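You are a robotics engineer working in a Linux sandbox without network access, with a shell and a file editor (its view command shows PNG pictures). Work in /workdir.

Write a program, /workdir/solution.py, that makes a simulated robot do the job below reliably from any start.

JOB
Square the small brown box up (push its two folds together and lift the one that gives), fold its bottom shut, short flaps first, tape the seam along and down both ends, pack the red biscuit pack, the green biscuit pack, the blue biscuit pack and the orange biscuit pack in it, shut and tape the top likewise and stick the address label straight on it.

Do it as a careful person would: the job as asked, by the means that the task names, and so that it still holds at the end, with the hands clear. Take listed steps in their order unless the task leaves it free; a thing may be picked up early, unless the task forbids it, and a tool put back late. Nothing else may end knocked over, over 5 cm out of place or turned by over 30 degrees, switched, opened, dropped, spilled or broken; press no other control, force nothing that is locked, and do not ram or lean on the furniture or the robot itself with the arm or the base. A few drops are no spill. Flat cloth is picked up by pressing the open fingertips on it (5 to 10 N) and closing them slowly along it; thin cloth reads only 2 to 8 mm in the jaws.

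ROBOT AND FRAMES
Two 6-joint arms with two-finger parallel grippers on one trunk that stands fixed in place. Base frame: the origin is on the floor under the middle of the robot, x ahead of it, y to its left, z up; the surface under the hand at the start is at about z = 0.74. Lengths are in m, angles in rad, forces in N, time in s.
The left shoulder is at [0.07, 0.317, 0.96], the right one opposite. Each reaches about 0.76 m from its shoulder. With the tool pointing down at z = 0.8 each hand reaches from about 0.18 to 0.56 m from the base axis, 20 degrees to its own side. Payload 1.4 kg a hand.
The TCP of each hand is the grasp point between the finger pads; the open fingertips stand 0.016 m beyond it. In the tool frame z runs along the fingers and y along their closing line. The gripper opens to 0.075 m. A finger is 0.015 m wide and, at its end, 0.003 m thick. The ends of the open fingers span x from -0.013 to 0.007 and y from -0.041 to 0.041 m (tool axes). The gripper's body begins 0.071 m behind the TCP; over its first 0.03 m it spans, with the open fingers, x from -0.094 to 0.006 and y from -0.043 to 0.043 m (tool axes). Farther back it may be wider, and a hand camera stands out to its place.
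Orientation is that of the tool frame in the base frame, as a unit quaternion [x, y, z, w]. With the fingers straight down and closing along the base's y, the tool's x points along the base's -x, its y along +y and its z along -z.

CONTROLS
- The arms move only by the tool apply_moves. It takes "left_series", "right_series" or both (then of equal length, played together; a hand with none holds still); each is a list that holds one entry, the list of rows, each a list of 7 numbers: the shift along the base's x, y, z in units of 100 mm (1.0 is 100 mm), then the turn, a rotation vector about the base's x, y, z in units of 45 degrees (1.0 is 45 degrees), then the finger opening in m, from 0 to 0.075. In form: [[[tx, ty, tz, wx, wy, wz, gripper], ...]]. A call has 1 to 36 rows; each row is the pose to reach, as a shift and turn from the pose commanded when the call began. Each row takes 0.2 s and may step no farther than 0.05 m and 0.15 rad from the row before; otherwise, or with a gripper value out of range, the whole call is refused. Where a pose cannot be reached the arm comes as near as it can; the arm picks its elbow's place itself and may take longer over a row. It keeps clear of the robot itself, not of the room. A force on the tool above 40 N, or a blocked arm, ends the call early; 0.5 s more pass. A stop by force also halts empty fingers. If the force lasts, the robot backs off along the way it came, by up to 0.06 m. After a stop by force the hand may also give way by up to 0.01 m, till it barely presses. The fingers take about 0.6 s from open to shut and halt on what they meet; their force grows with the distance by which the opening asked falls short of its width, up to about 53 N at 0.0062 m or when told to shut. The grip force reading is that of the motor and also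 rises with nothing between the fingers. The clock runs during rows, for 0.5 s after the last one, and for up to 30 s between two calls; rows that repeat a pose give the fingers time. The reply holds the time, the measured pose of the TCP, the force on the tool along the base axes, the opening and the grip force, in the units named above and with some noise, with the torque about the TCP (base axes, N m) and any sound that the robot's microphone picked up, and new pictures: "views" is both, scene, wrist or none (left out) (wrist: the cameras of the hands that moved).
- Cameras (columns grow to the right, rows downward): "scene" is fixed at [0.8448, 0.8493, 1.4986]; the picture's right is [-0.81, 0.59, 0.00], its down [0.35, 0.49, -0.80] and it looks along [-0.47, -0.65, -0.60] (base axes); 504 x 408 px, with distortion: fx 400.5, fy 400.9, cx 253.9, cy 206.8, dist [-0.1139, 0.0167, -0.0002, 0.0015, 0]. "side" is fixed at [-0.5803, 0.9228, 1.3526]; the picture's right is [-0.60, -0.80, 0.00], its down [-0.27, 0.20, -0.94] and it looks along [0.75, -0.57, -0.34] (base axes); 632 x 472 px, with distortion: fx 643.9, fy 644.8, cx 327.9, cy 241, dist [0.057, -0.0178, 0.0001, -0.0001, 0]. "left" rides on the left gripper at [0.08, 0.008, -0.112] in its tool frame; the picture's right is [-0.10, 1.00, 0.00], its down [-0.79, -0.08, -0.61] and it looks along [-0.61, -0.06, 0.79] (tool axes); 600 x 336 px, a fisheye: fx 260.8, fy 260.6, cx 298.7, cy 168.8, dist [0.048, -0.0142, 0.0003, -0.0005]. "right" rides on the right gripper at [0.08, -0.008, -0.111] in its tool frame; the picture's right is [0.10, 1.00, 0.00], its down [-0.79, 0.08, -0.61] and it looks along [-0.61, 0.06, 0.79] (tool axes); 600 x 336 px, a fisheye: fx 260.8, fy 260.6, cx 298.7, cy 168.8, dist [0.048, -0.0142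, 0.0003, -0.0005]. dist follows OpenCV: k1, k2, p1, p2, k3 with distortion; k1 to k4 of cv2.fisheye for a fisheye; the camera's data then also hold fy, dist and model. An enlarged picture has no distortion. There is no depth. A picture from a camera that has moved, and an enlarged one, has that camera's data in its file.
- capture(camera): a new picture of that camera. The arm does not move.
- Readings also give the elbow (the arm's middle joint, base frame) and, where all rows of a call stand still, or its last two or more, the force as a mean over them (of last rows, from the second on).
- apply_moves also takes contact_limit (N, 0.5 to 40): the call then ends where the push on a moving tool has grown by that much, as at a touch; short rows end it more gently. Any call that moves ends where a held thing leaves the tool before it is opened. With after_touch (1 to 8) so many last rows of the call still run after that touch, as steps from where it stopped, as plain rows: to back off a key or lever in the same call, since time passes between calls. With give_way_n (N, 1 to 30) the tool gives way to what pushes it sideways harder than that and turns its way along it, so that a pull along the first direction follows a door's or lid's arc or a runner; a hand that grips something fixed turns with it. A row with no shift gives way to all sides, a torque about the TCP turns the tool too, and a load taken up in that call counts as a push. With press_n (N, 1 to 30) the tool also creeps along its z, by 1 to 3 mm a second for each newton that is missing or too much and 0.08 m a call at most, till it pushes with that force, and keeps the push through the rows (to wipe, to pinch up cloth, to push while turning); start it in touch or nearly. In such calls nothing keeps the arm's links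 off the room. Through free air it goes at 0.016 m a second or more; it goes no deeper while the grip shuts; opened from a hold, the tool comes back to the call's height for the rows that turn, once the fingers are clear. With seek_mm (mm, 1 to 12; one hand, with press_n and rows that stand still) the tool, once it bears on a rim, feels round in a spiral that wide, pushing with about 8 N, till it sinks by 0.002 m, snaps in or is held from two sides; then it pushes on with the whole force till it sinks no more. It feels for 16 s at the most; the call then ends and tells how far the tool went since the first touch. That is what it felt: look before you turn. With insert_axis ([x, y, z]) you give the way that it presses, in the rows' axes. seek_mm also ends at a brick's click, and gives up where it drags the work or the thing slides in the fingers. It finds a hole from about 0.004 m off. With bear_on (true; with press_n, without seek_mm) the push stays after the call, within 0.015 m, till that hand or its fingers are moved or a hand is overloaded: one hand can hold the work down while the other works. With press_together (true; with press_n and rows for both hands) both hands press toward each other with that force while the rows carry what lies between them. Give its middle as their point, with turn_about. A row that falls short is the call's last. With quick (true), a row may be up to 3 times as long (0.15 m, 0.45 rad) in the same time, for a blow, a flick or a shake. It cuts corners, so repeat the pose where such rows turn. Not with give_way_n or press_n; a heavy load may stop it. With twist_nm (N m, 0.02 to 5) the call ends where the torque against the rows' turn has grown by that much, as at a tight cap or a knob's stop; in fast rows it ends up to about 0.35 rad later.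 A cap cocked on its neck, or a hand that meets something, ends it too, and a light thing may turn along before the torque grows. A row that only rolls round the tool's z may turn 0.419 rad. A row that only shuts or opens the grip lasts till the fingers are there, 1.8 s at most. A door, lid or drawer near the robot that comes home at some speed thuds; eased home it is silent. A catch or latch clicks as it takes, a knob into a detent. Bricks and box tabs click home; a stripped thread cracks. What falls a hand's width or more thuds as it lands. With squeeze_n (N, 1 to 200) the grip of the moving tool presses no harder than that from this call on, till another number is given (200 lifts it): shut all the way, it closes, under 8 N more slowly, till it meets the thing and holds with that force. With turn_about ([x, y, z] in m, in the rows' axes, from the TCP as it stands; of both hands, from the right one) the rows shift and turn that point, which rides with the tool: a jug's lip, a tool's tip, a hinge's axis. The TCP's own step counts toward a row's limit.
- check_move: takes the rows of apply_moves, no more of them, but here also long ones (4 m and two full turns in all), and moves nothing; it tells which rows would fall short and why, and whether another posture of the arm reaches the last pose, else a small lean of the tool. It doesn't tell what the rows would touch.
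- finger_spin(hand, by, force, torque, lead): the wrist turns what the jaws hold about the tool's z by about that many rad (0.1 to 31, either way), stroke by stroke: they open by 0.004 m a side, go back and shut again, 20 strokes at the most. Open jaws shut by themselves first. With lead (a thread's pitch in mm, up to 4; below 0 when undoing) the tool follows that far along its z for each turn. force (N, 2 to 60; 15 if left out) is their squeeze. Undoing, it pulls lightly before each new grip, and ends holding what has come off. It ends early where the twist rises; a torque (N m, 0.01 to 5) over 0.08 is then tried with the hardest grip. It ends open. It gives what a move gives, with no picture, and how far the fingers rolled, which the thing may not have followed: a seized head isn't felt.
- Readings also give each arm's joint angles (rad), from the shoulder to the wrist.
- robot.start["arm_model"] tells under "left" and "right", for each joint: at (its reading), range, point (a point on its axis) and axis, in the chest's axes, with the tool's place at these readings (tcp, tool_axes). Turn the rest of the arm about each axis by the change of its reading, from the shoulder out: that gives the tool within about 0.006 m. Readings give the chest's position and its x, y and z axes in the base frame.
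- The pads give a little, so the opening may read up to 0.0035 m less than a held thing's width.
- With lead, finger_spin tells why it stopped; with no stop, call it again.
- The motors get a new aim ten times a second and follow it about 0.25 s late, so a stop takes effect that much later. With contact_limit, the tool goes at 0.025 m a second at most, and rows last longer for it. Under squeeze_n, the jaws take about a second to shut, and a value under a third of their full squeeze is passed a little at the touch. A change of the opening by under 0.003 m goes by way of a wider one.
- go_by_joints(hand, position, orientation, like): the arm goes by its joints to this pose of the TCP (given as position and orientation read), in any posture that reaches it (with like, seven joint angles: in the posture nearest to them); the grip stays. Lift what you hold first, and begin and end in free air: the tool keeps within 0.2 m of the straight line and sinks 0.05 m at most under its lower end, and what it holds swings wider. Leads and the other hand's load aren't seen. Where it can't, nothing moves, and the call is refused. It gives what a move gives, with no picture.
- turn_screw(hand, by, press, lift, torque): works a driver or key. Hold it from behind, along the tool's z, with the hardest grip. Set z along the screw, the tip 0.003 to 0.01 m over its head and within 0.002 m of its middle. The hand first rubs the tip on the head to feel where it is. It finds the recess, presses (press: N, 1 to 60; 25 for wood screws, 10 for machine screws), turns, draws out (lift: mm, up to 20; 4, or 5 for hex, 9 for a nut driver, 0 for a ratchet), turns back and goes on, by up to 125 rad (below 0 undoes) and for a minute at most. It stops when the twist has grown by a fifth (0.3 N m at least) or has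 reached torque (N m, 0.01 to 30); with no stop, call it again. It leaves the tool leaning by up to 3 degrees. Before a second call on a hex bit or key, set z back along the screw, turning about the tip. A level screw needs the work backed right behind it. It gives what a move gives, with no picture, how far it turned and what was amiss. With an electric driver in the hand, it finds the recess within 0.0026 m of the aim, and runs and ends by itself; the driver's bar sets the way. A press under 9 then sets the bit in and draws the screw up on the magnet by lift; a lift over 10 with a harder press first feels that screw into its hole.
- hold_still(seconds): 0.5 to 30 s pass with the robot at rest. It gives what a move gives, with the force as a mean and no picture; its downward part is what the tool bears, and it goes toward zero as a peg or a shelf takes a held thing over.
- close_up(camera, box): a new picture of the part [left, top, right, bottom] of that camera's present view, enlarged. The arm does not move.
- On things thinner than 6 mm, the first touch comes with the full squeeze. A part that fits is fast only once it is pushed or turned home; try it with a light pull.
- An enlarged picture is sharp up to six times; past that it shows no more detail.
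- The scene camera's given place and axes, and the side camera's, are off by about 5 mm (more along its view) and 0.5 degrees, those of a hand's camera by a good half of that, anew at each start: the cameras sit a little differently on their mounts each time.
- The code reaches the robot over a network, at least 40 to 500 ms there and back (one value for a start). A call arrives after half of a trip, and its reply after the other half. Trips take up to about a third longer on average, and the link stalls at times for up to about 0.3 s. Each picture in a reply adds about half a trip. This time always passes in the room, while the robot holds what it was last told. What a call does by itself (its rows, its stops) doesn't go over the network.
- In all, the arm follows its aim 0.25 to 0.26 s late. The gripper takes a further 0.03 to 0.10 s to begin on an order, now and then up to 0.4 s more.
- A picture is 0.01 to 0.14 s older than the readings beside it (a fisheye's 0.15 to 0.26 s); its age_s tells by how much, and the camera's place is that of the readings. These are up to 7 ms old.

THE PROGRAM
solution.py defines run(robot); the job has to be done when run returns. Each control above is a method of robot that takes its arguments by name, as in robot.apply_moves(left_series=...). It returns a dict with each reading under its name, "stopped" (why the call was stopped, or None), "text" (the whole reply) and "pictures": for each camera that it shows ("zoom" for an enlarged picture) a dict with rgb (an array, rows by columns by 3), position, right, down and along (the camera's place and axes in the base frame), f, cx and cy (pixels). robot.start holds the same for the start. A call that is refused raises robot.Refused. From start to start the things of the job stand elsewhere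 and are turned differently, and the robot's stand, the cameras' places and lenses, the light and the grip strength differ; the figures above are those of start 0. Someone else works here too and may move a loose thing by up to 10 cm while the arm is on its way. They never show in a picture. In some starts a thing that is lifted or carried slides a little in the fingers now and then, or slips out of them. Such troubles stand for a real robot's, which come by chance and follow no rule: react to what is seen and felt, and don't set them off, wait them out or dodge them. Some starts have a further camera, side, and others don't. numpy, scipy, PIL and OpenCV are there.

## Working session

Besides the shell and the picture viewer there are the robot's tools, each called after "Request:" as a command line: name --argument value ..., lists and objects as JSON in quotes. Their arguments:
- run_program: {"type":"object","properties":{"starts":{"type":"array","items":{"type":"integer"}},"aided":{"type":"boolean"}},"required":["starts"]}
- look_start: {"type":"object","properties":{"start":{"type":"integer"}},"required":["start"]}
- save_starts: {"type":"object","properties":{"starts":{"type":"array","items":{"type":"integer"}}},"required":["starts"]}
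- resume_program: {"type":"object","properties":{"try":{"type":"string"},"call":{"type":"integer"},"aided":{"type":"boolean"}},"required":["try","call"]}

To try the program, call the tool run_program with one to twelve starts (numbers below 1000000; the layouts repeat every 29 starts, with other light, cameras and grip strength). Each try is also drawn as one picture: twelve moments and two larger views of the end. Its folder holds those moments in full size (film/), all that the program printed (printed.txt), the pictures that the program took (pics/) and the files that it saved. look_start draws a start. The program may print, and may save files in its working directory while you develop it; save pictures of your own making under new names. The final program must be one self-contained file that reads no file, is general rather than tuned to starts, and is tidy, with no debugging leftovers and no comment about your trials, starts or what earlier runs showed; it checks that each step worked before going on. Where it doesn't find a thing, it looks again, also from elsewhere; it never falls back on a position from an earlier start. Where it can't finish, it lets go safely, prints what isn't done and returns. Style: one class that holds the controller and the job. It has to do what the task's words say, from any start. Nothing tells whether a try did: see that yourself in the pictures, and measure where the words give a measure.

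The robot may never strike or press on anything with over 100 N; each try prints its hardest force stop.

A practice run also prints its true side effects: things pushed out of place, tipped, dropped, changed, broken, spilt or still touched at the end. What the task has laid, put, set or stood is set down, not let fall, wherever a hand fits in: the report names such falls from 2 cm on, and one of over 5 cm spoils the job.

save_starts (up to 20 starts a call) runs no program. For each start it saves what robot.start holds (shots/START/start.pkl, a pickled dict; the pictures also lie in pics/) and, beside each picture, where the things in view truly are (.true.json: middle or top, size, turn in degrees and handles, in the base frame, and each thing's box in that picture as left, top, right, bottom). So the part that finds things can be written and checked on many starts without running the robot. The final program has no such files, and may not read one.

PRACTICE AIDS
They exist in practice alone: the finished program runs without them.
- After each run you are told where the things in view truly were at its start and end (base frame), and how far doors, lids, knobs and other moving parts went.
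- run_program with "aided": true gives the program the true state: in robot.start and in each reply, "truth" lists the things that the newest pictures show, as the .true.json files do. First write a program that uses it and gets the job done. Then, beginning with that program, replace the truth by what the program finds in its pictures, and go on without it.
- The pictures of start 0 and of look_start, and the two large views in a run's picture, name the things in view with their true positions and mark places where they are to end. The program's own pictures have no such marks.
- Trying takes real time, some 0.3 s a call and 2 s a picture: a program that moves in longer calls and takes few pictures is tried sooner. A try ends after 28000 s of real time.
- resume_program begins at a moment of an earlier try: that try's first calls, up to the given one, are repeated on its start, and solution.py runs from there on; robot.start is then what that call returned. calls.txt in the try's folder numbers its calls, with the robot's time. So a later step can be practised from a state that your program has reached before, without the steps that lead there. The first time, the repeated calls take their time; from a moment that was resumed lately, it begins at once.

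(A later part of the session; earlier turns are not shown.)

```bash
cd /workdir && cat src/10_base.py src/20_vision.py
```

```text
"""Square up the small brown box, tape its bottom, pack it, tape its top and label it.

Lengths are in m and forces in N. Angles are in degrees, joint angles in rad.
A hand's way is a list of (position, axes, opening, force); a None or a missing entry keeps its value.
"""
import re
from contextlib import suppress
from functools import lru_cache, partial
from itertools import product
from types import SimpleNamespace

import cv2
import numpy as np
from scipy.ndimage import map_coordinates
from scipy.spatial.transform import Rotation

EX, EY, UP = np.eye(3)
FLAT = np.array([1.0, 1.0, 0.0])
ZERO = np.zeros(3)
DEG = np.pi / 180


def rot(vector):
    return cv2.Rodrigues(np.asarray(vector, float) * DEG)[0]


def rx(angle):
    return rot(angle * EX)


def ry(angle):
    return rot(angle * EY)


def rz(angle):
    return rot(angle * UP)


def turn_of(axes):
    return Rotation.from_matrix(axes).as_rotvec() / DEG


def sin(angle):
    return np.sin(angle * DEG)


def cos(angle):
    return np.cos(angle * DEG)


def norm(vector):
    return np.linalg.norm(vector, axis=-1)


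def unit(vector):
    return vector / (norm(vector)[..., None] + 1e-12)


def heading(vector):
    return np.arctan2(vector[1], vector[0]) / DEG


def wrap(angle, period=360):
    return (angle + period / 2) % period - period / 2


def aim(yaw=0.0, tilt=0.0):
    """Tool axes with the fingers down, tilted towards the heading yaw."""
    return rz(yaw) @ ry(180 - tilt)


def inward(arm, tilt, forward=0.0):
    """Tool axes with the fingers down, tilted towards the other hand and then forward."""
    return ry(-forward) @ rx(-arm.side * tilt) @ aim()


def by_tip(axes, tip, y=0.0, z=0.016):
    """The tool pose that puts its point (0, y, z) at tip."""
    return tip - y * axes[:, 1] - z * axes[:, 2], axes


class Packer:
    """The controller and the job. A step that cannot be done raises RuntimeError."""

    # The arms: joint ranges, stiffness (N m / rad) and the lag that friction causes.
    LOW = np.array([-2.583, -1.536, 0.33, -1.536, 0.035, -2.059])
    HIGH = np.array([3.019, 2.059, 3.054, 1.536, 3.107, 2.059])
    STIFFNESS = np.array([80.0, 80.0, 80.0, 10.0, 10.0, 10.0])
    LAG = np.array([0.35, 1.12, 1.15, 1.35, 1.0, 1.05]) * DEG
    HAND = np.array([[0.044, 0, 0.1664], [0.0455, 0, 0.1645]])  # wrist to TCP, as read and as seen
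    PLAY = np.array([0.17, 0.08, 0.06, 0.14, 0.25, 0.25])

    CALIBRATION = [(-10, -10, 130, 35, 65, -25), (-10, 35, 100, 75, 30, 5), (40, 50, 40, 75, 85, -95),
                   (60, 20, 115, 55, 145, -75), (85, 30, 85, 65, 140, 105)]

    TABLE = 0.74
    CARD, FLAP, SLOT = 0.0035, 0.075, 0.004
    ROLLER = np.array([0.2345, -0.0345, 0])  # in the gun's frame: x along the handle, z towards the hub
    NOISE = 3.0  # px, of one edge point
    SURE = 0.55  # the share of its edges by which a thing counts as seen
    ON_TABLE = (0.008, 0.008, 0.0005, 3, 0.2, 0.2)
    LOOSE = (0.008, 0.008, 0.004, 3, 2, 2)
    IN_HAND = (0.004, 0.004, 0.004, 3, 3, 3)
    PACKS = {"red": (8, 12), "green": (110, 45), "blue": (218, 35), "orange": (30, 8)}  # hue and its leeway
    STATES = {"flat": dict(lying=-1, rack=-88), "tube": dict(lying=-1), "standing": {}, "upright": dict(lower=90),
              "shut": dict(upper=[90] * 4), "lying": dict(lying=1, upper=[90] * 4)}
    SHAPES = {
        **dict.fromkeys(PACKS, [((0, 0, 0), (0.05, 0.098, 0.038))]),
        "pack board": [((0, 0, 0), (0.2, 0.28, 0.008))],
        "tape board": [((0, 0, 0), (0.34, 0.3, 0.008))],
        "label": [((0, 0, 0), (0.114, 0.076, 0.0001))],
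        "feeder": [((0, 0, 0), (0.114, 0.076, 0.0001)), ((0.03, 0, -0.038), (0.108, 0.118, 0.073))],
        "gun": [((0.007, 0, 0), (0.122, 0.02, 0.031)), ((0.131, 0.028, 0), (0.104, 0.048)),
                ((0.131, 0.028, 0), (0.073, 0.05)), (ROLLER, (0.024, 0.052)),
                ((0, 0, -0.028), ((0.06, 0.043), (0.06, -0.011), (0.238, -0.032), (0.241, -0.025), (0.163, 0.043), 0.002))],
    }

    def __init__(self, robot):
        self.robot = robot
        self.reply = robot.start
        self.random = np.random.default_rng(0)
        self.lenses = dict(robot.start["pictures"])
        self.fixed = [name for name in ("scene", "side") if name in self.lenses]
        self.left, self.right = self.arms = [
            SimpleNamespace(name=name, side=side, aim=(None, None, 0.075, ZERO), load=None, lever=ZERO)
            for name, side in (("left", 1), ("right", -1))]
        self.known, self.slots, self.doubt = {}, {}, np.zeros((0, 0))
        self.things, self.shapes, self.heard, self.gun_home = {}, dict(self.SHAPES), [], None
        for arm in self.arms:
            self.assume(arm.name + " joints", [0, 0.4, 0.1, 0.7, 0, 0], [0.9, 0.7, 0.7, 2.2, 2.2, 3.2])
            self.assume(arm.name + " foot", [0.003, -0.001, 0, 0, -0.6, 0], [0.009, 0.003, 0.003, 0.3, 0.5, 0.1])
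            self.assume(arm.name + " play", np.zeros(6), self.PLAY)
            self.assume(arm.name, [0, 0.001, -0.001, 0, 0, 0], [0.002, 0.002, 0.003] + [0.2] * 3)
            self.adopt(arm)
        for name in self.fixed:
            self.assume(name, np.zeros(6), [0.004, 0.004, 0.008] + [0.35] * 3)

    def assume(self, name, mean, spread):
        """Set what is believed of a thing or an error, and forget what was seen of it."""
        if name not in self.slots:
            self.slots[name] = len(self.doubt) + np.arange(len(mean))
            self.doubt = np.pad(self.doubt, (0, len(mean)))
        slots = self.slots[name]
        self.known[name] = np.array(mean, float)
        self.doubt[slots], self.doubt[:, slots] = 0, 0
        self.doubt[slots, slots] = np.square(spread)

    # ------------------------------------------------------------------ arm model

    def forward(self, arm, q, known=None):
        """TCP, tool axes and the places of shoulder, elbow and wrist joints; with known errors, the true ones."""
        q, foot, swing = q / DEG, np.array([0.06, 0.3 * arm.side, 0.96]), np.eye(3)
        if known:
            q = q + known[arm.name + " joints"] + known[arm.name + " play"]
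            foot, swing = foot + known[arm.name + " foot"][:3], rot(known[arm.name + " foot"][3:])
        swing = swing @ rz(-arm.side * q[0])
        shoulder = foot + 0.02 * swing[:, 0]
        elbow = shoulder + swing @ ry(q[1]) @ [0, 0, 0.264]
        wrist = elbow + swing @ ry(q[1] + q[2]) @ [-0.06, 0, 0.245]
        pitch = swing @ ry(q[1] + q[2] + q[3] - 90)
        knuckle = wrist + 0.0739 * pitch[:, 0]
        axes = pitch @ rz(arm.side * (q[4] - 90)) @ rx(-arm.side * q[5]) @ ry(90)
        return knuckle + axes @ self.HAND[1 if known else 0], axes, (shoulder, elbow, wrist, knuckle)

    def inverse(self, arm, p, axes):
        """The joint readings at which the tool truly has this pose, and how far they stay inside their ranges."""
        foot = self.known[arm.name + " foot"]
        w = (p - axes @ self.HAND[1] - [0.06, 0.3 * arm.side, 0.96] - foot[:3]) @ rot(foot[3:])
        local = rz(-heading(w)) @ rot(-foot[3:]) @ axes
        yaw = np.arcsin(np.clip(local[1, 2], -1, 1))
        pitch = np.arctan2(-local[2, 2], local[0, 2])
        rest = (ry(pitch / DEG) @ rz(yaw / DEG)).T @ local
        out, high = norm(w[:2]) - 0.02 - 0.0739 * np.cos(pitch), w[2] + 0.0739 * np.sin(pitch)
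        upper, lower, span = 0.264, 0.25224, np.hypot(out, high)
        bend = np.arccos(np.clip((span ** 2 - upper ** 2 - lower ** 2) / (2 * upper * lower), -1, 1))
        lift = np.arctan2(out, high) - np.arctan2(lower * np.sin(bend), upper + lower * np.cos(bend))
        bend += 0.24017
        q = np.array([-arm.side * heading(w) * DEG, lift, bend, pitch + np.pi / 2 - lift - bend,
                      np.pi / 2 + arm.side * yaw, -arm.side * np.arctan2(rest[1, 0], -rest[2, 0])])
        q -= (self.known[arm.name + " joints"] + self.known[arm.name + " play"]) * DEG
        return q, min((q - self.LOW).min(), (self.HIGH - q).min())

    def torques(self, arm, q, force, lever):
        """Joint torques that push with force at the point lever (tool axes)."""
        p, axes, (shoulder, elbow, wrist, knuckle) = self.forward(arm, q)
        across = rz(-arm.side * q[0] / DEG)[:, 1]
        spin = np.array([-arm.side * UP, across, across, across,
                         arm.side * np.cross(unit(knuckle - wrist), across), -arm.side * axes[:, 2]])
        pivots = np.array([[0.06, 0.3 * arm.side, 0.96], shoulder, elbow, wrist, knuckle, knuckle])
        return (spin * np.cross(p + axes @ lever - pivots, force)).sum(1)

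    def joints(self, arm):
        return np.delete(self.reply[arm.name + "_joint angles"], 2)

    def pose(self, arm):
        """Where the tool is, by the readings and the errors that the cameras found."""
        return self.forward(arm, self.joints(arm), self.known)[:2]

    def reading(self, arm):
        return (np.array(self.reply[arm.name + "_position"]),
                Rotation.from_quat(self.reply[arm.name + "_orientation"]).as_matrix())

    def width(self, arm):
        return self.reply[arm.name + "_width"]

    def body(self, arm, q, width):
        """The arm and its hand as balls (x, y, z, radius)."""
        p, axes, (shoulder, elbow, wrist, knuckle) = self.forward(arm, q, self.known)
        hand = [np.linspace((-0.044, 0, -0.115, 0.032), (-0.044, 0, -0.166, 0.034), 4),
                np.linspace((0, 0, -0.118, 0.007), (0.07, 0, -0.118, 0.007), 7),
                np.linspace((-0.008, -0.032, -0.064, 0.01), (-0.008, 0.032, -0.064, 0.01), 7)]
        hand += [np.linspace((-0.008, y, -0.084, 0.014), (-0.081, y, -0.084, 0.014), 6)
                 for y in (-0.03, -0.01, 0.01, 0.03)]
        hand += [np.linspace((0.003, s * (width / 2 + 0.002), 0.013, 0.003),
                             (x, s * (width / 2 + 0.011), -0.055, 0.011), 12)
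                 for s in (-1, 1) for x in (-0.003, -0.02, -0.037, -0.055, -0.085)]
        hand = np.vstack(hand + [(0.087, 0, -0.118, 0.018)])
        hand[:, :3] = p + hand[:, :3] @ axes.T
        across = rz(-arm.side * q[0] / DEG)[:, 1]
        crook = elbow + 0.05 * np.cross(unit(wrist - elbow), across)
        motor = knuckle + 0.06 * np.cross(unit(knuckle - wrist), across)
        links = [np.linspace((*a, 0.043), (*b, 0.038), n) for a, b, n in
                 ((shoulder, elbow, 12), (crook, wrist, 12), (wrist, knuckle, 3), (knuckle, motor, 3))]
        return np.vstack([hand] + links)

    # ------------------------------------------------------------------ moving

    def call(self, control, **arguments):
        reply = getattr(self.robot, control)(**arguments)
        if "left_position" in reply:
            self.reply = reply
        self.heard += re.findall(r"\b(?:rip|snap)\b", reply["text"])
        return reply

    def adopt(self, arm):
        """After a stop the robot's command is the measured pose."""
        arm.sent = self.reading(arm)
        arm.course = self.joints(arm)
        arm.trend = np.zeros(6)
        arm.aim = (*self.pose(arm), arm.aim[2], ZERO)

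    def sync(self, arm, p, axes):
        """Go by joints, after which the robot's command is known."""
        q = self.inverse(arm, p, axes)[0]
        sent = self.forward(arm, q)[:2]
        self.call("go_by_joints", hand=arm.name, position=sent[0].tolist(),
                  orientation=Rotation.from_matrix(sent[1]).as_quat().tolist())
        arm.sent, arm.course, arm.trend = sent, q, np.zeros(6)
        arm.aim = (p, axes, arm.aim[2], ZERO)

    @staticmethod
    def blend(a, b, share):
        return (a[0] + share * (b[0] - a[0]), rot(share * turn_of(b[1] @ a[1].T)) @ a[1],
                *(u + share * (v - u) for u, v in zip(a[2:], b[2:])))

    def refine(self, legs, step, turn):
        """Cut the legs (one list of the hands' waypoints for each moment) into short rows."""
        rows = []
        for before, after in zip(legs, legs[1:]):
            need = max(max(norm(b[0] - a[0]) / step, norm(turn_of(b[1] @ a[1].T)) / turn,
                           *(norm(v - u) / 3 for u, v in zip(a[3:], b[3:]))) for a, b in zip(before, after))
            count = max(1, int(np.ceil(need - 1e-6)))
            rows += [[self.blend(a, b, (i + 1) / count) for a, b in zip(before, after)] for i in range(count)]
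        return rows

    def command(self, arm, p, axes, grip, force):
        """The pose to command so that the soft joints reach p and axes and push with force."""
        q = self.inverse(arm, *self.easy(arm, p, axes, 0.02))[0]
        torque = self.torques(arm, q, force, arm.lever)
        if arm.load:
            torque += self.torques(arm, q, arm.load[0] * UP, arm.load[1])
        arm.trend = np.clip(arm.trend + (q - arm.course) / (0.15 * DEG), -1, 1)
        arm.course = q
        q = np.clip(q + self.LAG * arm.trend + torque / self.STIFFNESS, self.LOW + 0.01, self.HIGH - 0.01)
        return (*self.forward(arm, q)[:2], grip)

    def move(self, left=None, right=None, step=0.025, turn=4.6, hold=0, **options):
        """Play the hands' ways together."""
        arms, ways = zip(*[(arm, way if isinstance(way, list) else [way])
                           for arm, way in zip(self.arms, (left, right)) if way is not None])
        legs = [[arm.aim for arm in arms]]
        for i in range(max(map(len, ways))):
            legs.append([tuple(old if new is None else new
                               for old, new in zip(last, (*way[min(i, len(way) - 1)], *[None] * 4)))
                         for last, way in zip(legs[-1], ways)])
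        path = self.refine(legs, step, turn)
        rows = [[self.command(arm, *point) for arm, point in zip(arms, row)] for row in path + path[-1:] * hold]
        rows = self.refine([[(*arm.sent, arm.aim[2]) for arm in arms]] + rows, 0.048, 8.3)
        for arm, point in zip(arms, legs[-1]):
            arm.aim = point
        while rows:
            series = np.array([[[*(p - arm.sent[0]) * 10, *turn_of(axes @ arm.sent[1].T) / 45, np.clip(grip, 0, 0.075)]
                                for arm, (p, axes, grip) in zip(arms, row)] for row in rows[:36]])
            count = int(np.argmax(np.append(norm(series[..., 3:6]).max(1) > 3.6, True)))
            reply = self.call("apply_moves", **options,
                              **{arm.name + "_series": [series[:count, i].tolist()] for i, arm in enumerate(arms)})
            for arm, point in zip(arms, rows[count - 1]):
                arm.sent = point[:2]
            rows = rows[count:]
            if reply["stopped"] or "out of reach" in reply["text"]:
                for arm in self.arms if reply["stopped"] else arms:
                    self.adopt(arm)
                raise RuntimeError(reply["stopped"] or "a pose is out of reach")

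    def go(self, arm, *way, **options):
        """Move one hand along its waypoints."""
        self.move(**{arm.name: list(way)}, **options)

    def both(self, ways, **options):
        """Move both hands; ways(arm) gives each one's waypoints."""
        self.move(*map(ways, self.arms), **options)

    def swing(self, arm, p, axes, grip=None, **options):
        """Move one hand in a straight line in joint space."""
        a, b = self.inverse(arm, *arm.aim[:2])[0], self.inverse(arm, p, axes)[0]
        way = [(*self.forward(arm, q, self.known)[:2], grip, ZERO) for q in np.linspace(a, b, 7)[1:]]
        self.go(arm, *way, **{"turn": 7.5, "step": 0.04, **options})

    def easy(self, arm, p, axes, margin=0.05):
        """The pose, leaned as far as the ranges of elbow and wrist need."""
        for _ in range(14):
            q = self.inverse(arm, p, axes)[0]
            outward = max((self.LOW[2] - q[2]) / 4 + margin, q[3] - self.HIGH[3] + margin, 0) / DEG
            lean = outward or min(q[3] - self.LOW[3] - margin, 0) / DEG
            if abs(lean) < 0.1:
                break
            axes = rot(-np.clip(0.6 * lean, -3, 3) * rz(-arm.side * q[0] / DEG)[:, 1]) @ axes
        return p, axes

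    # ------------------------------------------------------------------ cameras

    def picture(self, name, point=None, radius=0.15):
        """A picture of that camera, or an enlarged one of what lies within radius of point."""
        if point is None:
            shot = self.call("capture", camera=name)["pictures"][name]
        else:
            lens = self.lenses[name]
            middle = self.project(lens, self.frame_of(lens), point)
            half = lens["f"] * radius / norm(point - lens["position"]) * np.array([1.2, 1.0])
            size = np.array(lens["rgb"].shape[1::-1])
            low = np.clip(middle - half, 0, size - 40)
            box = np.r_[low, np.clip(middle + half, low + 40, size)]
            shot = self.call("close_up", camera=name, box=box.astype(int).tolist())["pictures"]["zoom"]
        shot = dict(shot, name=name, joints={arm.name: self.joints(arm) for arm in self.arms},
                    widths={arm.name: self.width(arm) for arm in self.arms})
        for arm in self.arms:
            if arm.name == name:
                p, axes = self.forward(arm, self.joints(arm))[:2]
                place, frame = self.frame_of(shot)
                shot["mount"] = axes.T @ (place - p), axes.T @ frame
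        return shot

    @staticmethod
    def frame_of(shot):
        return np.array(shot["position"]), np.column_stack([shot["right"], shot["down"], shot["along"]])

    def camera(self, shot, known=None):
        """Where the camera truly stood, by what is known of its errors."""
        known, name = known or self.known, shot["name"]
        error = known[name]
        if name in self.fixed:
            place, frame = self.frame_of(shot)
            return place + self.frame_of(self.lenses[name])[1] @ error[:3], rot(error[3:]) @ frame
        p, axes = self.forward(getattr(self, name), shot["joints"][name], known)[:2]
        return p + axes @ (shot["mount"][0] + error[:3]), axes @ rot(error[3:]) @ shot["mount"][1]

    @staticmethod
    def project(shot, camera, points):
        x, y, z = np.moveaxis((points - camera[0]) @ camera[1], -1, 0)
        k = shot.get("dist")
        if shot.get("model") == "fisheye":
            r = np.hypot(x, y) + 1e-12
            t = np.minimum(np.arctan2(r, z), 1.7)
            scale = t * (1 + k[0] * t ** 2 + k[1] * t ** 4 + k[2] * t ** 6 + k[3] * t ** 8) / r
            x, y = x * scale, y * scale
        else:
            x, y = x / np.maximum(z, 0.01), y / np.maximum(z, 0.01)
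            if shot.get("model") == "radial":
                r2 = np.minimum(x * x + y * y, 1.5)
                scale = 1 + k[0] * r2 + k[1] * r2 ** 2 + k[4] * r2 ** 3
                x, y = (x * scale + 2 * k[2] * x * y + k[3] * (r2 + 2 * x * x),
                        y * scale + 2 * k[3] * x * y + k[2] * (r2 + 2 * y * y))
        return np.stack([shot["f"] * x + shot["cx"], shot.get("fy", shot["f"]) * y + shot["cy"]], -1)
```

```bash
cd /workdir && cat src/25_shapes.py src/30_fit.py src/35_find.py
```

```text
    # ------------------------------------------------------------------ shapes

    def expect(self, name, middle, yaw=0.0, stance=np.eye(3), spread=ON_TABLE, more=(), more_spread=()):
        """Say where a thing should be. Its unknowns: middle, yaw, two tilts, then those of its shape."""
        self.things[name] = stance
        self.assume(name, [*middle, yaw, 0, 0, *more], [*spread, *more_spread])

    def placed(self, name, known=None):
        """The middle and the axes of a thing."""
        values = (known or self.known)[name]
        return values[:3], rz(values[3]) @ ry(values[4]) @ rx(values[5]) @ self.things[name]

    def solids(self, name, known):
        """A thing as prisms (middle, axes, size). A size is a diameter, two sides or corners, then a height."""
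        middle, axes = self.placed(name, known)
        if name == "box":
            parts = self.panels(*known[name][6:])
        else:
            parts = [(np.array(part[0]), np.eye(3), part[1]) for part in self.shapes[name]]
        return [(middle + axes @ place, axes @ turn, size) for place, turn, size in parts]

    def panels(self, rack, *flaps):
        """Walls and flaps (far, left, near, right; upper ones first). The seam runs along y."""
        panels = []
        across = rz(rack) @ EX
        for i, (place, along) in enumerate([(0.075 * across, EY), (0.11 * EY, -across),
                                            (-0.075 * across, -EY), (-0.11 * EY, across)]):
            axes = np.column_stack([np.cross(along, UP), along, UP])
            place = place + self.CARD / 2 * axes[:, 0]
            length, height = (0.15, 0.0445) if i % 2 else (0.22, 0.048)
            panels.append((place, axes, (self.CARD, length, 2 * height)))
            for end, angle in ((1, flaps[i]), (-1, flaps[i + 4])):
                turned = axes @ ry(-end * angle)
                panels.append((place + end * (height * UP + self.FLAP / 2 * turned[:, 2]), turned,
                               (self.CARD, length - self.SLOT, self.FLAP)))
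        return panels

    @staticmethod
    @lru_cache(None)
    def prism(size):
        """A solid's edge points with points a little farther along, and its faces' normals and distances."""
        *plan, height = size
        if len(plan) == 1:
            angles = np.linspace(0, 360, int(plan[0] * 500), endpoint=False)
            plan = np.c_[cos(angles), sin(angles)] * plan / 2
        elif len(plan) == 2:
            plan = np.array([(-1, -1), (1, -1), (1, 1), (-1, 1)]) * plan / 2
        corners, half = np.pad(plan, ((0, 0), (0, 1))), height / 2 * UP
        sides = np.roll(corners, -1, 0) - corners
        lines = [(corner + end, side) for corner, side in zip(corners, sides) for end in (-half, half)]
        lines += [(corner - half, 2 * half) for corner in corners if len(corners) < 8]
        points = [[start + (i + 0.5 + ahead) / count * line for ahead in (0, 0.01)]
                  for start, line in lines for count in [round(norm(line) / 0.008)] for i in range(count)]
        normals = unit(np.cross(sides, UP))
        return (np.array(points).swapaxes(0, 1), np.vstack([normals, UP, -UP]),
                np.r_[(normals * corners).sum(1), height / 2, height / 2])

    def outline(self, solids):
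        return np.concatenate([middle + self.prism(size)[0] @ axes.T for middle, axes, size in solids], 1)

    def room(self, balls, but):
        """How far the balls stay from all things but that one."""
        gaps = [((balls[:, :3] - middle) @ axes @ self.prism(size)[1].T - self.prism(size)[2]).max(1) - balls[:, 3]
                for name in self.things if name != but for middle, axes, size in self.solids(name, self.known)]
        return np.min(gaps)

    def in_sight(self, name, eye, alone=False):
        """Which of a thing's edge points no solid hides from the eye."""
        solids = self.solids(name, self.known)
        points = self.outline(solids)[0]
        owner = np.concatenate([np.full(self.prism(solid[2])[0].shape[1], i) for i, solid in enumerate(solids)])
        others = [solid for other in self.things if other != name and name != "label" and not alone
                  for solid in self.solids(other, self.known)]
        seen = np.ones(len(points), bool)
        if name == "box":  # a shut seam shows no edge
            x, _, z = ((points - self.placed(name)[0]) @ self.placed(name)[1]).T
            seen = (np.abs(x) > 0.012) | (np.where(z > 0, *self.known[name][[7, 11]]) < 86)
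        for i, (middle, axes, size) in enumerate(solids + others):
            grow = np.where((owner == i) | (i >= len(solids)), -0.0002, 0.0005)[:, None]
            _, normals, distances = self.prism(size)
            rates = unit(eye - points) @ axes @ normals.T + 1e-9
            meets = (distances + grow - (points - middle) @ axes @ normals.T) / rates
            seen &= np.where(rates < 0, meets, 0).max(1, initial=0) >= np.where(rates > 0, meets, np.inf).min(1)
        return seen

    # ------------------------------------------------------------------ fitting shapes to pictures

    def edges(self, shot, blur=0):
        """Edge strength in eight directions; blurred, it is taken relative to its surroundings."""
        work = shot.setdefault("work", {})
        if not work:
            image = cv2.GaussianBlur(np.log(shot["rgb"].astype(np.float32) + 20), (0, 0), 0.9)
            gx, gy = (cv2.Sobel(image, cv2.CV_32F, *order) / 8 for order in ((1, 0), (0, 1)))
            maps = np.array([norm(gx * float(cos(a)) + gy * float(sin(a))) for a in np.arange(8) * 22.5])
            level = 0.012 + 2 * np.median(maps[:, ::4, ::4])
            maps = np.maximum(maps - 0.6 * np.roll(maps, 4, 0), 0)
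            work["clear"] = self.clear(shot)
            work[0] = maps / (maps + level) * work["clear"]
        if blur not in work:
            def smooth(image, sigma):
                return cv2.GaussianBlur(image, (0, 0), sigma)

            share = smooth(work["clear"], 2 * blur + 3) + 1e-3
            work[blur] = np.array([smooth(m - work["clear"] * smooth(m, 2 * blur + 3) / share, blur) for m in work[0]])
        return work[blur]

    def clear(self, shot):
        """1 where neither an arm nor the picture's rim is in the way."""
        height, width = shot["rgb"].shape[:2]
        mask = np.pad(np.ones((height - 4, width - 4), np.float32), 2)
        if shot.get("model") == "fisheye":
            rows, columns = np.ogrid[:height, :width]
            mask *= np.hypot(columns - shot["cx"], rows - shot["cy"]) < 290
        eye, axes = camera = self.camera(shot)
        for arm in self.arms:
            own = arm.name == shot["name"]
            balls = self.body(arm, shot["joints"][arm.name], shot["widths"][arm.name])
            balls = balls[(balls[:, :3] - eye) @ axes[:, 2] > 0.055]
            radii = shot["f"] * (balls[:, 3] + (0.002 if own else 0.005)) / norm(balls[:, :3] - eye)
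            for middle, radius in zip(self.project(shot, camera, balls[:, :3]), radii):
                cv2.circle(mask, tuple(np.clip(middle, -5000, 5000).astype(int).tolist()), int(radius + 2), 0, -1)
        return mask

    def pixels(self, shot, chosen, known):
        """Where the chosen edge points of each thing fall in the picture."""
        points = [self.outline(self.solids(name, known))[:, seen] for name, seen in chosen.items()]
        return self.project(shot, self.camera(shot, known), np.concatenate(points, 1))

    def linear(self, shot, names, keys):
        """Visible edge points: pixel, normal, direction, and the pixel's change with each unknown."""
        eye = self.camera(shot)[0]
        chosen = {name: self.in_sight(name, eye) for name in names}
        here, ahead = self.pixels(shot, chosen, self.known)
        owner = np.repeat(names, [seen.sum() for seen in chosen.values()])
        slopes = []
        for key in keys:
            for step in np.eye(len(self.known[key])) * 1e-5:
                slope, known = np.zeros_like(here), {**self.known, key: self.known[key] + step}
                if key in chosen:
                    slope[owner == key] = self.pixels(shot, {key: chosen[key]}, known)[0] - here[owner == key]
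                elif key.startswith(shot["name"]):
                    slope = self.pixels(shot, chosen, known)[0] - here
                slopes.append(slope / 1e-5)
        normal = unit(ahead - here)[:, ::-1] * [1, -1]
        keep = ((here > -30) & (here < np.array(shot["rgb"].shape[1::-1]) + 30)).all(1)
        return SimpleNamespace(shot=shot, pixel=here[keep], normal=normal[keep],
                               direction=np.round(heading(normal[keep].T) / 22.5).astype(int) % 8,
                               slope=np.stack(slopes, -1)[keep])

    def score(self, shot, blur, direction, pixel):
        maps = self.edges(shot, blur)
        x, y = (np.clip(pixel[..., i] + 0.5, 0, maps.shape[2 - i] - 1).astype(int) for i in (0, 1))
        return maps[direction, y, x].sum(-1)

    def search(self, views, root):
        """Draw guesses from the doubt, and narrow down on those whose edges match best."""
        slopes = np.concatenate([np.einsum("ni,nik->nk", view.normal, view.slope) for view in views]) @ root
        sizes, modes = np.linalg.svd(slopes / np.sqrt(len(slopes)), full_matrices=False)[1:]
        modes = modes[:max(1, (sizes > 0.4).sum())]
        moves = [(view.slope[::2] @ root @ modes.T).reshape(-1, len(modes)).T.astype(np.float32) for view in views]
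        results = []
        for _ in range(3):
            mean, doubt = np.zeros(len(modes)), np.eye(len(modes))
            for blur in [b for b in (6, 6, 4, 4, 4, 2.5, 2.5, 2.5) if b < norm(sizes)] + [1.5] * 3 + [0.8] * 3:
                guesses = self.random.multivariate_normal(mean, doubt, 500).astype(np.float32)
                scores = sum(self.score(view.shot, blur, view.direction[::2],
                                        view.pixel[::2] + (guesses @ move).reshape(500, -1, 2))
                             for view, move in zip(views, moves)) - 0.3 / blur * (guesses ** 2).sum(1)
                best = guesses[np.argsort(-scores)[:30]]
                mean, doubt = best.mean(0), 1.1 * np.cov(best.T).reshape(doubt.shape) + 0.15 * doubt
            results.append((scores.max(), mean @ modes))
        return max(results, key=lambda result: result[0])[1]

    def misses(self, view, shift, reach):
        """How far along its normal each point is from the nearest edge, and how strong that is."""
        steps = np.arange(-reach, reach + 0.1, 0.25)
        at = (view.pixel + shift)[:, None] + steps[:, None] * view.normal[:, None]
        profile = map_coordinates(self.edges(view.shot), [view.direction[:, None] + 0 * steps, at[..., 1], at[..., 0]],
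                                  order=1)
        profile = cv2.GaussianBlur(profile, (9, 1), 2, borderType=cv2.BORDER_REPLICATE)
        inner = profile[:, 1:-1]
        peaks = np.where((inner >= profile[:, :-2]) & (inner > profile[:, 2:]), inner, 0)
        best = np.argmax(peaks * np.exp(-0.5 * (steps[1:-1] / (0.6 * reach)) ** 2), 1)
        return steps[1:-1][best], peaks[np.arange(len(best)), best]

    def fit(self, shots, names, least=0.0):
        """Update what is known by the things' edges in the pictures. Gives the share of edges found."""
        keys = list(names) + [key for key in self.known if key.startswith(tuple(shot["name"] for shot in shots))]
        slots = np.concatenate([self.slots[key] for key in keys])
        root = np.linalg.cholesky(self.doubt[np.ix_(slots, slots)] + 1e-12 * np.eye(len(slots)))
        spread = np.linalg.solve(root, self.doubt[slots]).T
        before, z = self.known, np.zeros(len(slots))
        for reaches in ((), (4, 4, 3), (3, 2.5, 2.5)):
            views = [view for view in (self.linear(shot, names, keys) for shot in shots) if len(view.pixel) > 2]
            if sum(len(view.pixel) for view in views) < 10:
                self.known = before
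                return 0.0
            step = np.zeros(len(z)) if reaches else self.search(views, root)
            slopes = np.concatenate([np.einsum("ni,nik->nk", view.normal, view.slope) for view in views]) @ root
            for reach in reaches:
                miss, strength = np.concatenate([self.misses(view, view.slope @ root @ step, reach) for view in views], 1)
                weight = np.clip(2 * strength - 0.3, 0, 1) / (1 + (2.5 * miss / reach) ** 2) / self.NOISE ** 2
                sure = np.eye(len(z)) + slopes.T @ (weight[:, None] * slopes)
                step += np.linalg.solve(sure, slopes.T @ (weight * miss) - z - step)
            z += step
            self.known = {key: value + spread[self.slots[key]] @ z for key, value in before.items()}
        clear = np.concatenate([map_coordinates(view.shot["work"]["clear"], view.pixel.T[::-1], order=0)
                                for view in views])
        share = ((strength > 0.25) & (np.abs(miss) < 1.6)).sum() / (clear.sum() + 8)
        if share < least:
            self.known = before
        else:
            self.doubt = self.doubt - spread @ (np.eye(len(z)) - np.linalg.inv(sure)) @ spread.T
        return share

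    # ------------------------------------------------------------------ finding things

    def tint(self, shot, name):
        """How strongly each pixel has the colour of that pack."""
        hue, leeway = self.PACKS[name]
        hsv = cv2.cvtColor(shot["rgb"].astype(np.float32), cv2.COLOR_RGB2HSV)
        tint = cv2.blur(hsv[..., 1] * hsv[..., 2] * np.exp(-(wrap(hsv[..., 0] - hue) / leeway) ** 2), (9, 9))
        return tint / max(np.percentile(tint, 99.7), 20)

    def scan(self, shots, name, radius, turn):
        """The best few places and yaws for a thing within radius and turn of where it is expected."""
        start, found = self.known[name], []
        steps = np.arange(-radius, radius + 1e-6, 0.005)
        shifts = np.stack(np.meshgrid(steps, steps, [0]), -1).reshape(-1, 1, 3)
        tints = [self.tint(shot, name) if name in self.PACKS else None for shot in shots]
        reach = norm(self.outline(self.solids(name, self.known))[0] - start[:3]).max()
        for yaw in start[3] + np.linspace(-turn, turn, 1 + 2 * int(turn * DEG * reach / 0.008)):
            self.known[name] = np.r_[start[:3], yaw, start[4:]]
            scores = 0
            for shot, tint in zip(shots, tints):
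                camera = self.camera(shot)
                points = self.outline(self.solids(name, self.known))[:, self.in_sight(name, camera[0], alone=True)]
                points = points[:, self.random.permutation(points.shape[1])[:140]]
                here, ahead = self.project(shot, camera, points)
                direction = np.round(heading((ahead - here).T) / 22.5 + 4).astype(int) % 8
                blur = max(1.5, round(0.0025 * shot["f"] / norm(start[:3] - camera[0])))
                pixel = self.project(shot, camera, points[0] + shifts)
                scores = scores + self.score(shot, blur, direction, pixel) / len(here)
                if tint is not None:
                    inside = (pixel + pixel.mean(1, keepdims=True)) / 2
                    scores += 0.3 * map_coordinates(tint, inside[:, :20].T[::-1], order=0).mean(0)
            found += [(scores[i], np.r_[start[:3] + shifts[i, 0], yaw, start[4:]]) for i in np.argsort(-scores)[:6]]
        self.known[name], best = start, []
        found.sort(key=lambda item: -item[0])
        twins = [self.known[other] for other in self.things if other != name and {name, other} <= set(self.PACKS)]
        found = [item for item in found if all(norm(item[1][:3] - twin[:3]) > 0.03 for twin in twins)]
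        for score, values in found:
            if score >= 0.75 * found[0][0] and all(
                    norm(values[:2] - other[:2]) > 0.012 or abs(wrap(values[3] - other[3])) > 10 for other in best):
                best.append(values)
        return best[:4]

    def find(self, shots, name, radius=0.0, turn=0.0):
        """Fit a thing where it is expected and, if that is poor, search round about. Gives the share of edges found."""
        known, doubt = self.known, self.doubt
        results = [] if turn > 45 else [(self.fit(shots, [name]), self.known, self.doubt)]
        if radius and not (results and results[0][0] > 0.78):
            spread = np.sqrt(np.diag(doubt))[self.slots[name]]
            spread[[0, 1, 3]] = 0.004, 0.004, 2
            self.known = dict(known)
            for values in self.scan(shots, name, radius, turn):
                self.known, self.doubt = dict(known), doubt.copy()
                self.assume(name, values, spread)
                results.append((self.fit(shots, [name]) - 0.02 * len(results), self.known, self.doubt))
        share, self.known, self.doubt = max(results + [(self.SURE, known, doubt)], key=lambda result: result[0])
        return share if share > self.SURE else 0.0

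    def choose(self, shots, name, guesses, radius, turn):
        """Find a thing that may be in several states; each guess sets one up. Gives the one that fits best, or None."""
        known, doubt = self.known, self.doubt
        results = [(0.01, None, known, doubt, dict(self.things), dict(self.shapes))]
        for i, guess in enumerate(guesses):
            self.known, self.doubt = dict(known), doubt.copy()
            guess()
            share = self.find(shots, name, radius, turn)
            results.append((share, i, self.known, self.doubt, dict(self.things), dict(self.shapes)))
        _, best, self.known, self.doubt, self.things, self.shapes = max(results, key=lambda result: result[0])
        return best

    def shots(self, cameras, point=None, radius=0.2):
        """Pictures of the resting robot's cameras, those of the fixed ones enlarged round point."""
        self.call("hold_still", seconds=0.5)
        for arm in self.arms:
            self.assume(arm.name + " play", np.zeros(6), self.PLAY)
        return [self.picture(name, point if name in self.fixed else None, radius) for name in cameras]

    def glance(self, name, cameras=("scene", "left", "right"), radius=0.0):
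        """Look for a thing from where the hands are."""
        points = self.outline(self.solids(name, self.known))[0]
        middle = (points.min(0) + points.max(0)) / 2
        shots = self.shots(cameras, middle, norm(points - middle).max() + 0.03 + radius / 2)
        return self.find(shots, name, radius, 30)

    def see(self, name, cameras=("scene", "left", "right")):
        """Look for a thing that may have been moved, if need be with the hands out of the way."""
        if not (self.glance(name, cameras, 0.12) or self.glance(name, sorted({*self.fixed, *cameras}), 0.12)):
            self.stand_back()
            if not self.glance(name, (*self.fixed, "left", "right"), 0.16):
                raise RuntimeError(f"cannot find the {name}")

    def come_to(self, name, cameras, move):
        """Move up to a thing and look at it again, until it is where it was thought to be."""
        for _ in range(4):
            values = self.known[name]
            self.assume(name, values, self.LOOSE if name in self.PACKS else self.ON_TABLE + (1,) * (len(values) - 6))
            move()
            aims = [arm.aim for arm in self.arms]
            self.see(name, cameras)
            change = self.known[name] - values
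            if norm(change[:2]) < 0.015 and abs(change[3]) < 8 and all(
                    arm.aim is aimed for arm, aimed in zip(self.arms, aims)):
                return
        raise RuntimeError(f"the {name} does not stay in its place")

    # ------------------------------------------------------------------ holding things

    def grasped(self, arm, name, weight, centre=ZERO):
        """Note the tool's pose in the frame of the thing that it holds."""
        (p, axes), (middle, frame) = self.pose(arm), self.placed(name)
        arm.holds, arm.grasp = name, (frame.T @ (p - middle), frame.T @ axes)
        arm.load = weight, arm.grasp[1].T @ (centre - arm.grasp[0])

    @staticmethod
    def carrying(arm, place, frame, point=ZERO):
        """The tool pose that puts that point of the held thing at place."""
        return place + frame @ (arm.grasp[0] - point), frame @ arm.grasp[1]

    def carried(self, arm, point=ZERO):
        """Where that point of the held thing is, and the thing's axes."""
        p, axes = self.pose(arm)
        frame = axes @ arm.grasp[1].T
        return p + frame @ (point - arm.grasp[0]), frame

    def check_grasp(self, arm, name, cameras):
        """See how the thing sits in the fingers now. Gives whether it was seen."""
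        weight, centre = arm.load[0], arm.grasp[0] + arm.grasp[1] @ arm.load[1]
        if self.width(arm) < 0.01:
            raise RuntimeError(f"the {name} is not in the hand")
        for scale, more in ((1, ()), (3, self.fixed)):
            middle, frame = self.carried(arm)
            self.expect(name, middle, 0, frame, scale * np.array(self.IN_HAND))
            if self.glance(name, sorted({*cameras, *more})):
                self.grasped(arm, name, weight, centre)
                return True
        return False

    def close_on(self, arm, name, low, high, squeeze):
        """Lower the open hand round a thing and shut it, unless a finger lands on it."""
        p, axes = self.carrying(arm, *self.placed(name))
        opening = arm.aim[2]
        self.go(arm, (p + 0.03 * UP, axes), (p,), step=0.012, hold=1)
        if self.pose(arm)[0][2] < p[2] + 0.008:
            self.go(arm, (None, None, 0), hold=5, squeeze_n=squeeze)
            if low < self.width(arm) < high:
                return
            self.go(arm, (None, None, opening), hold=2)
        self.go(arm, self.easy(arm, p + 0.07 * UP, axes))
        raise RuntimeError(f"missed the {name}")

    def let_go(self, arm, opening):
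        arm.load, arm.lever = None, ZERO
        self.go(arm, (), hold=1)
        self.go(arm, (None, None, opening), hold=2)
```

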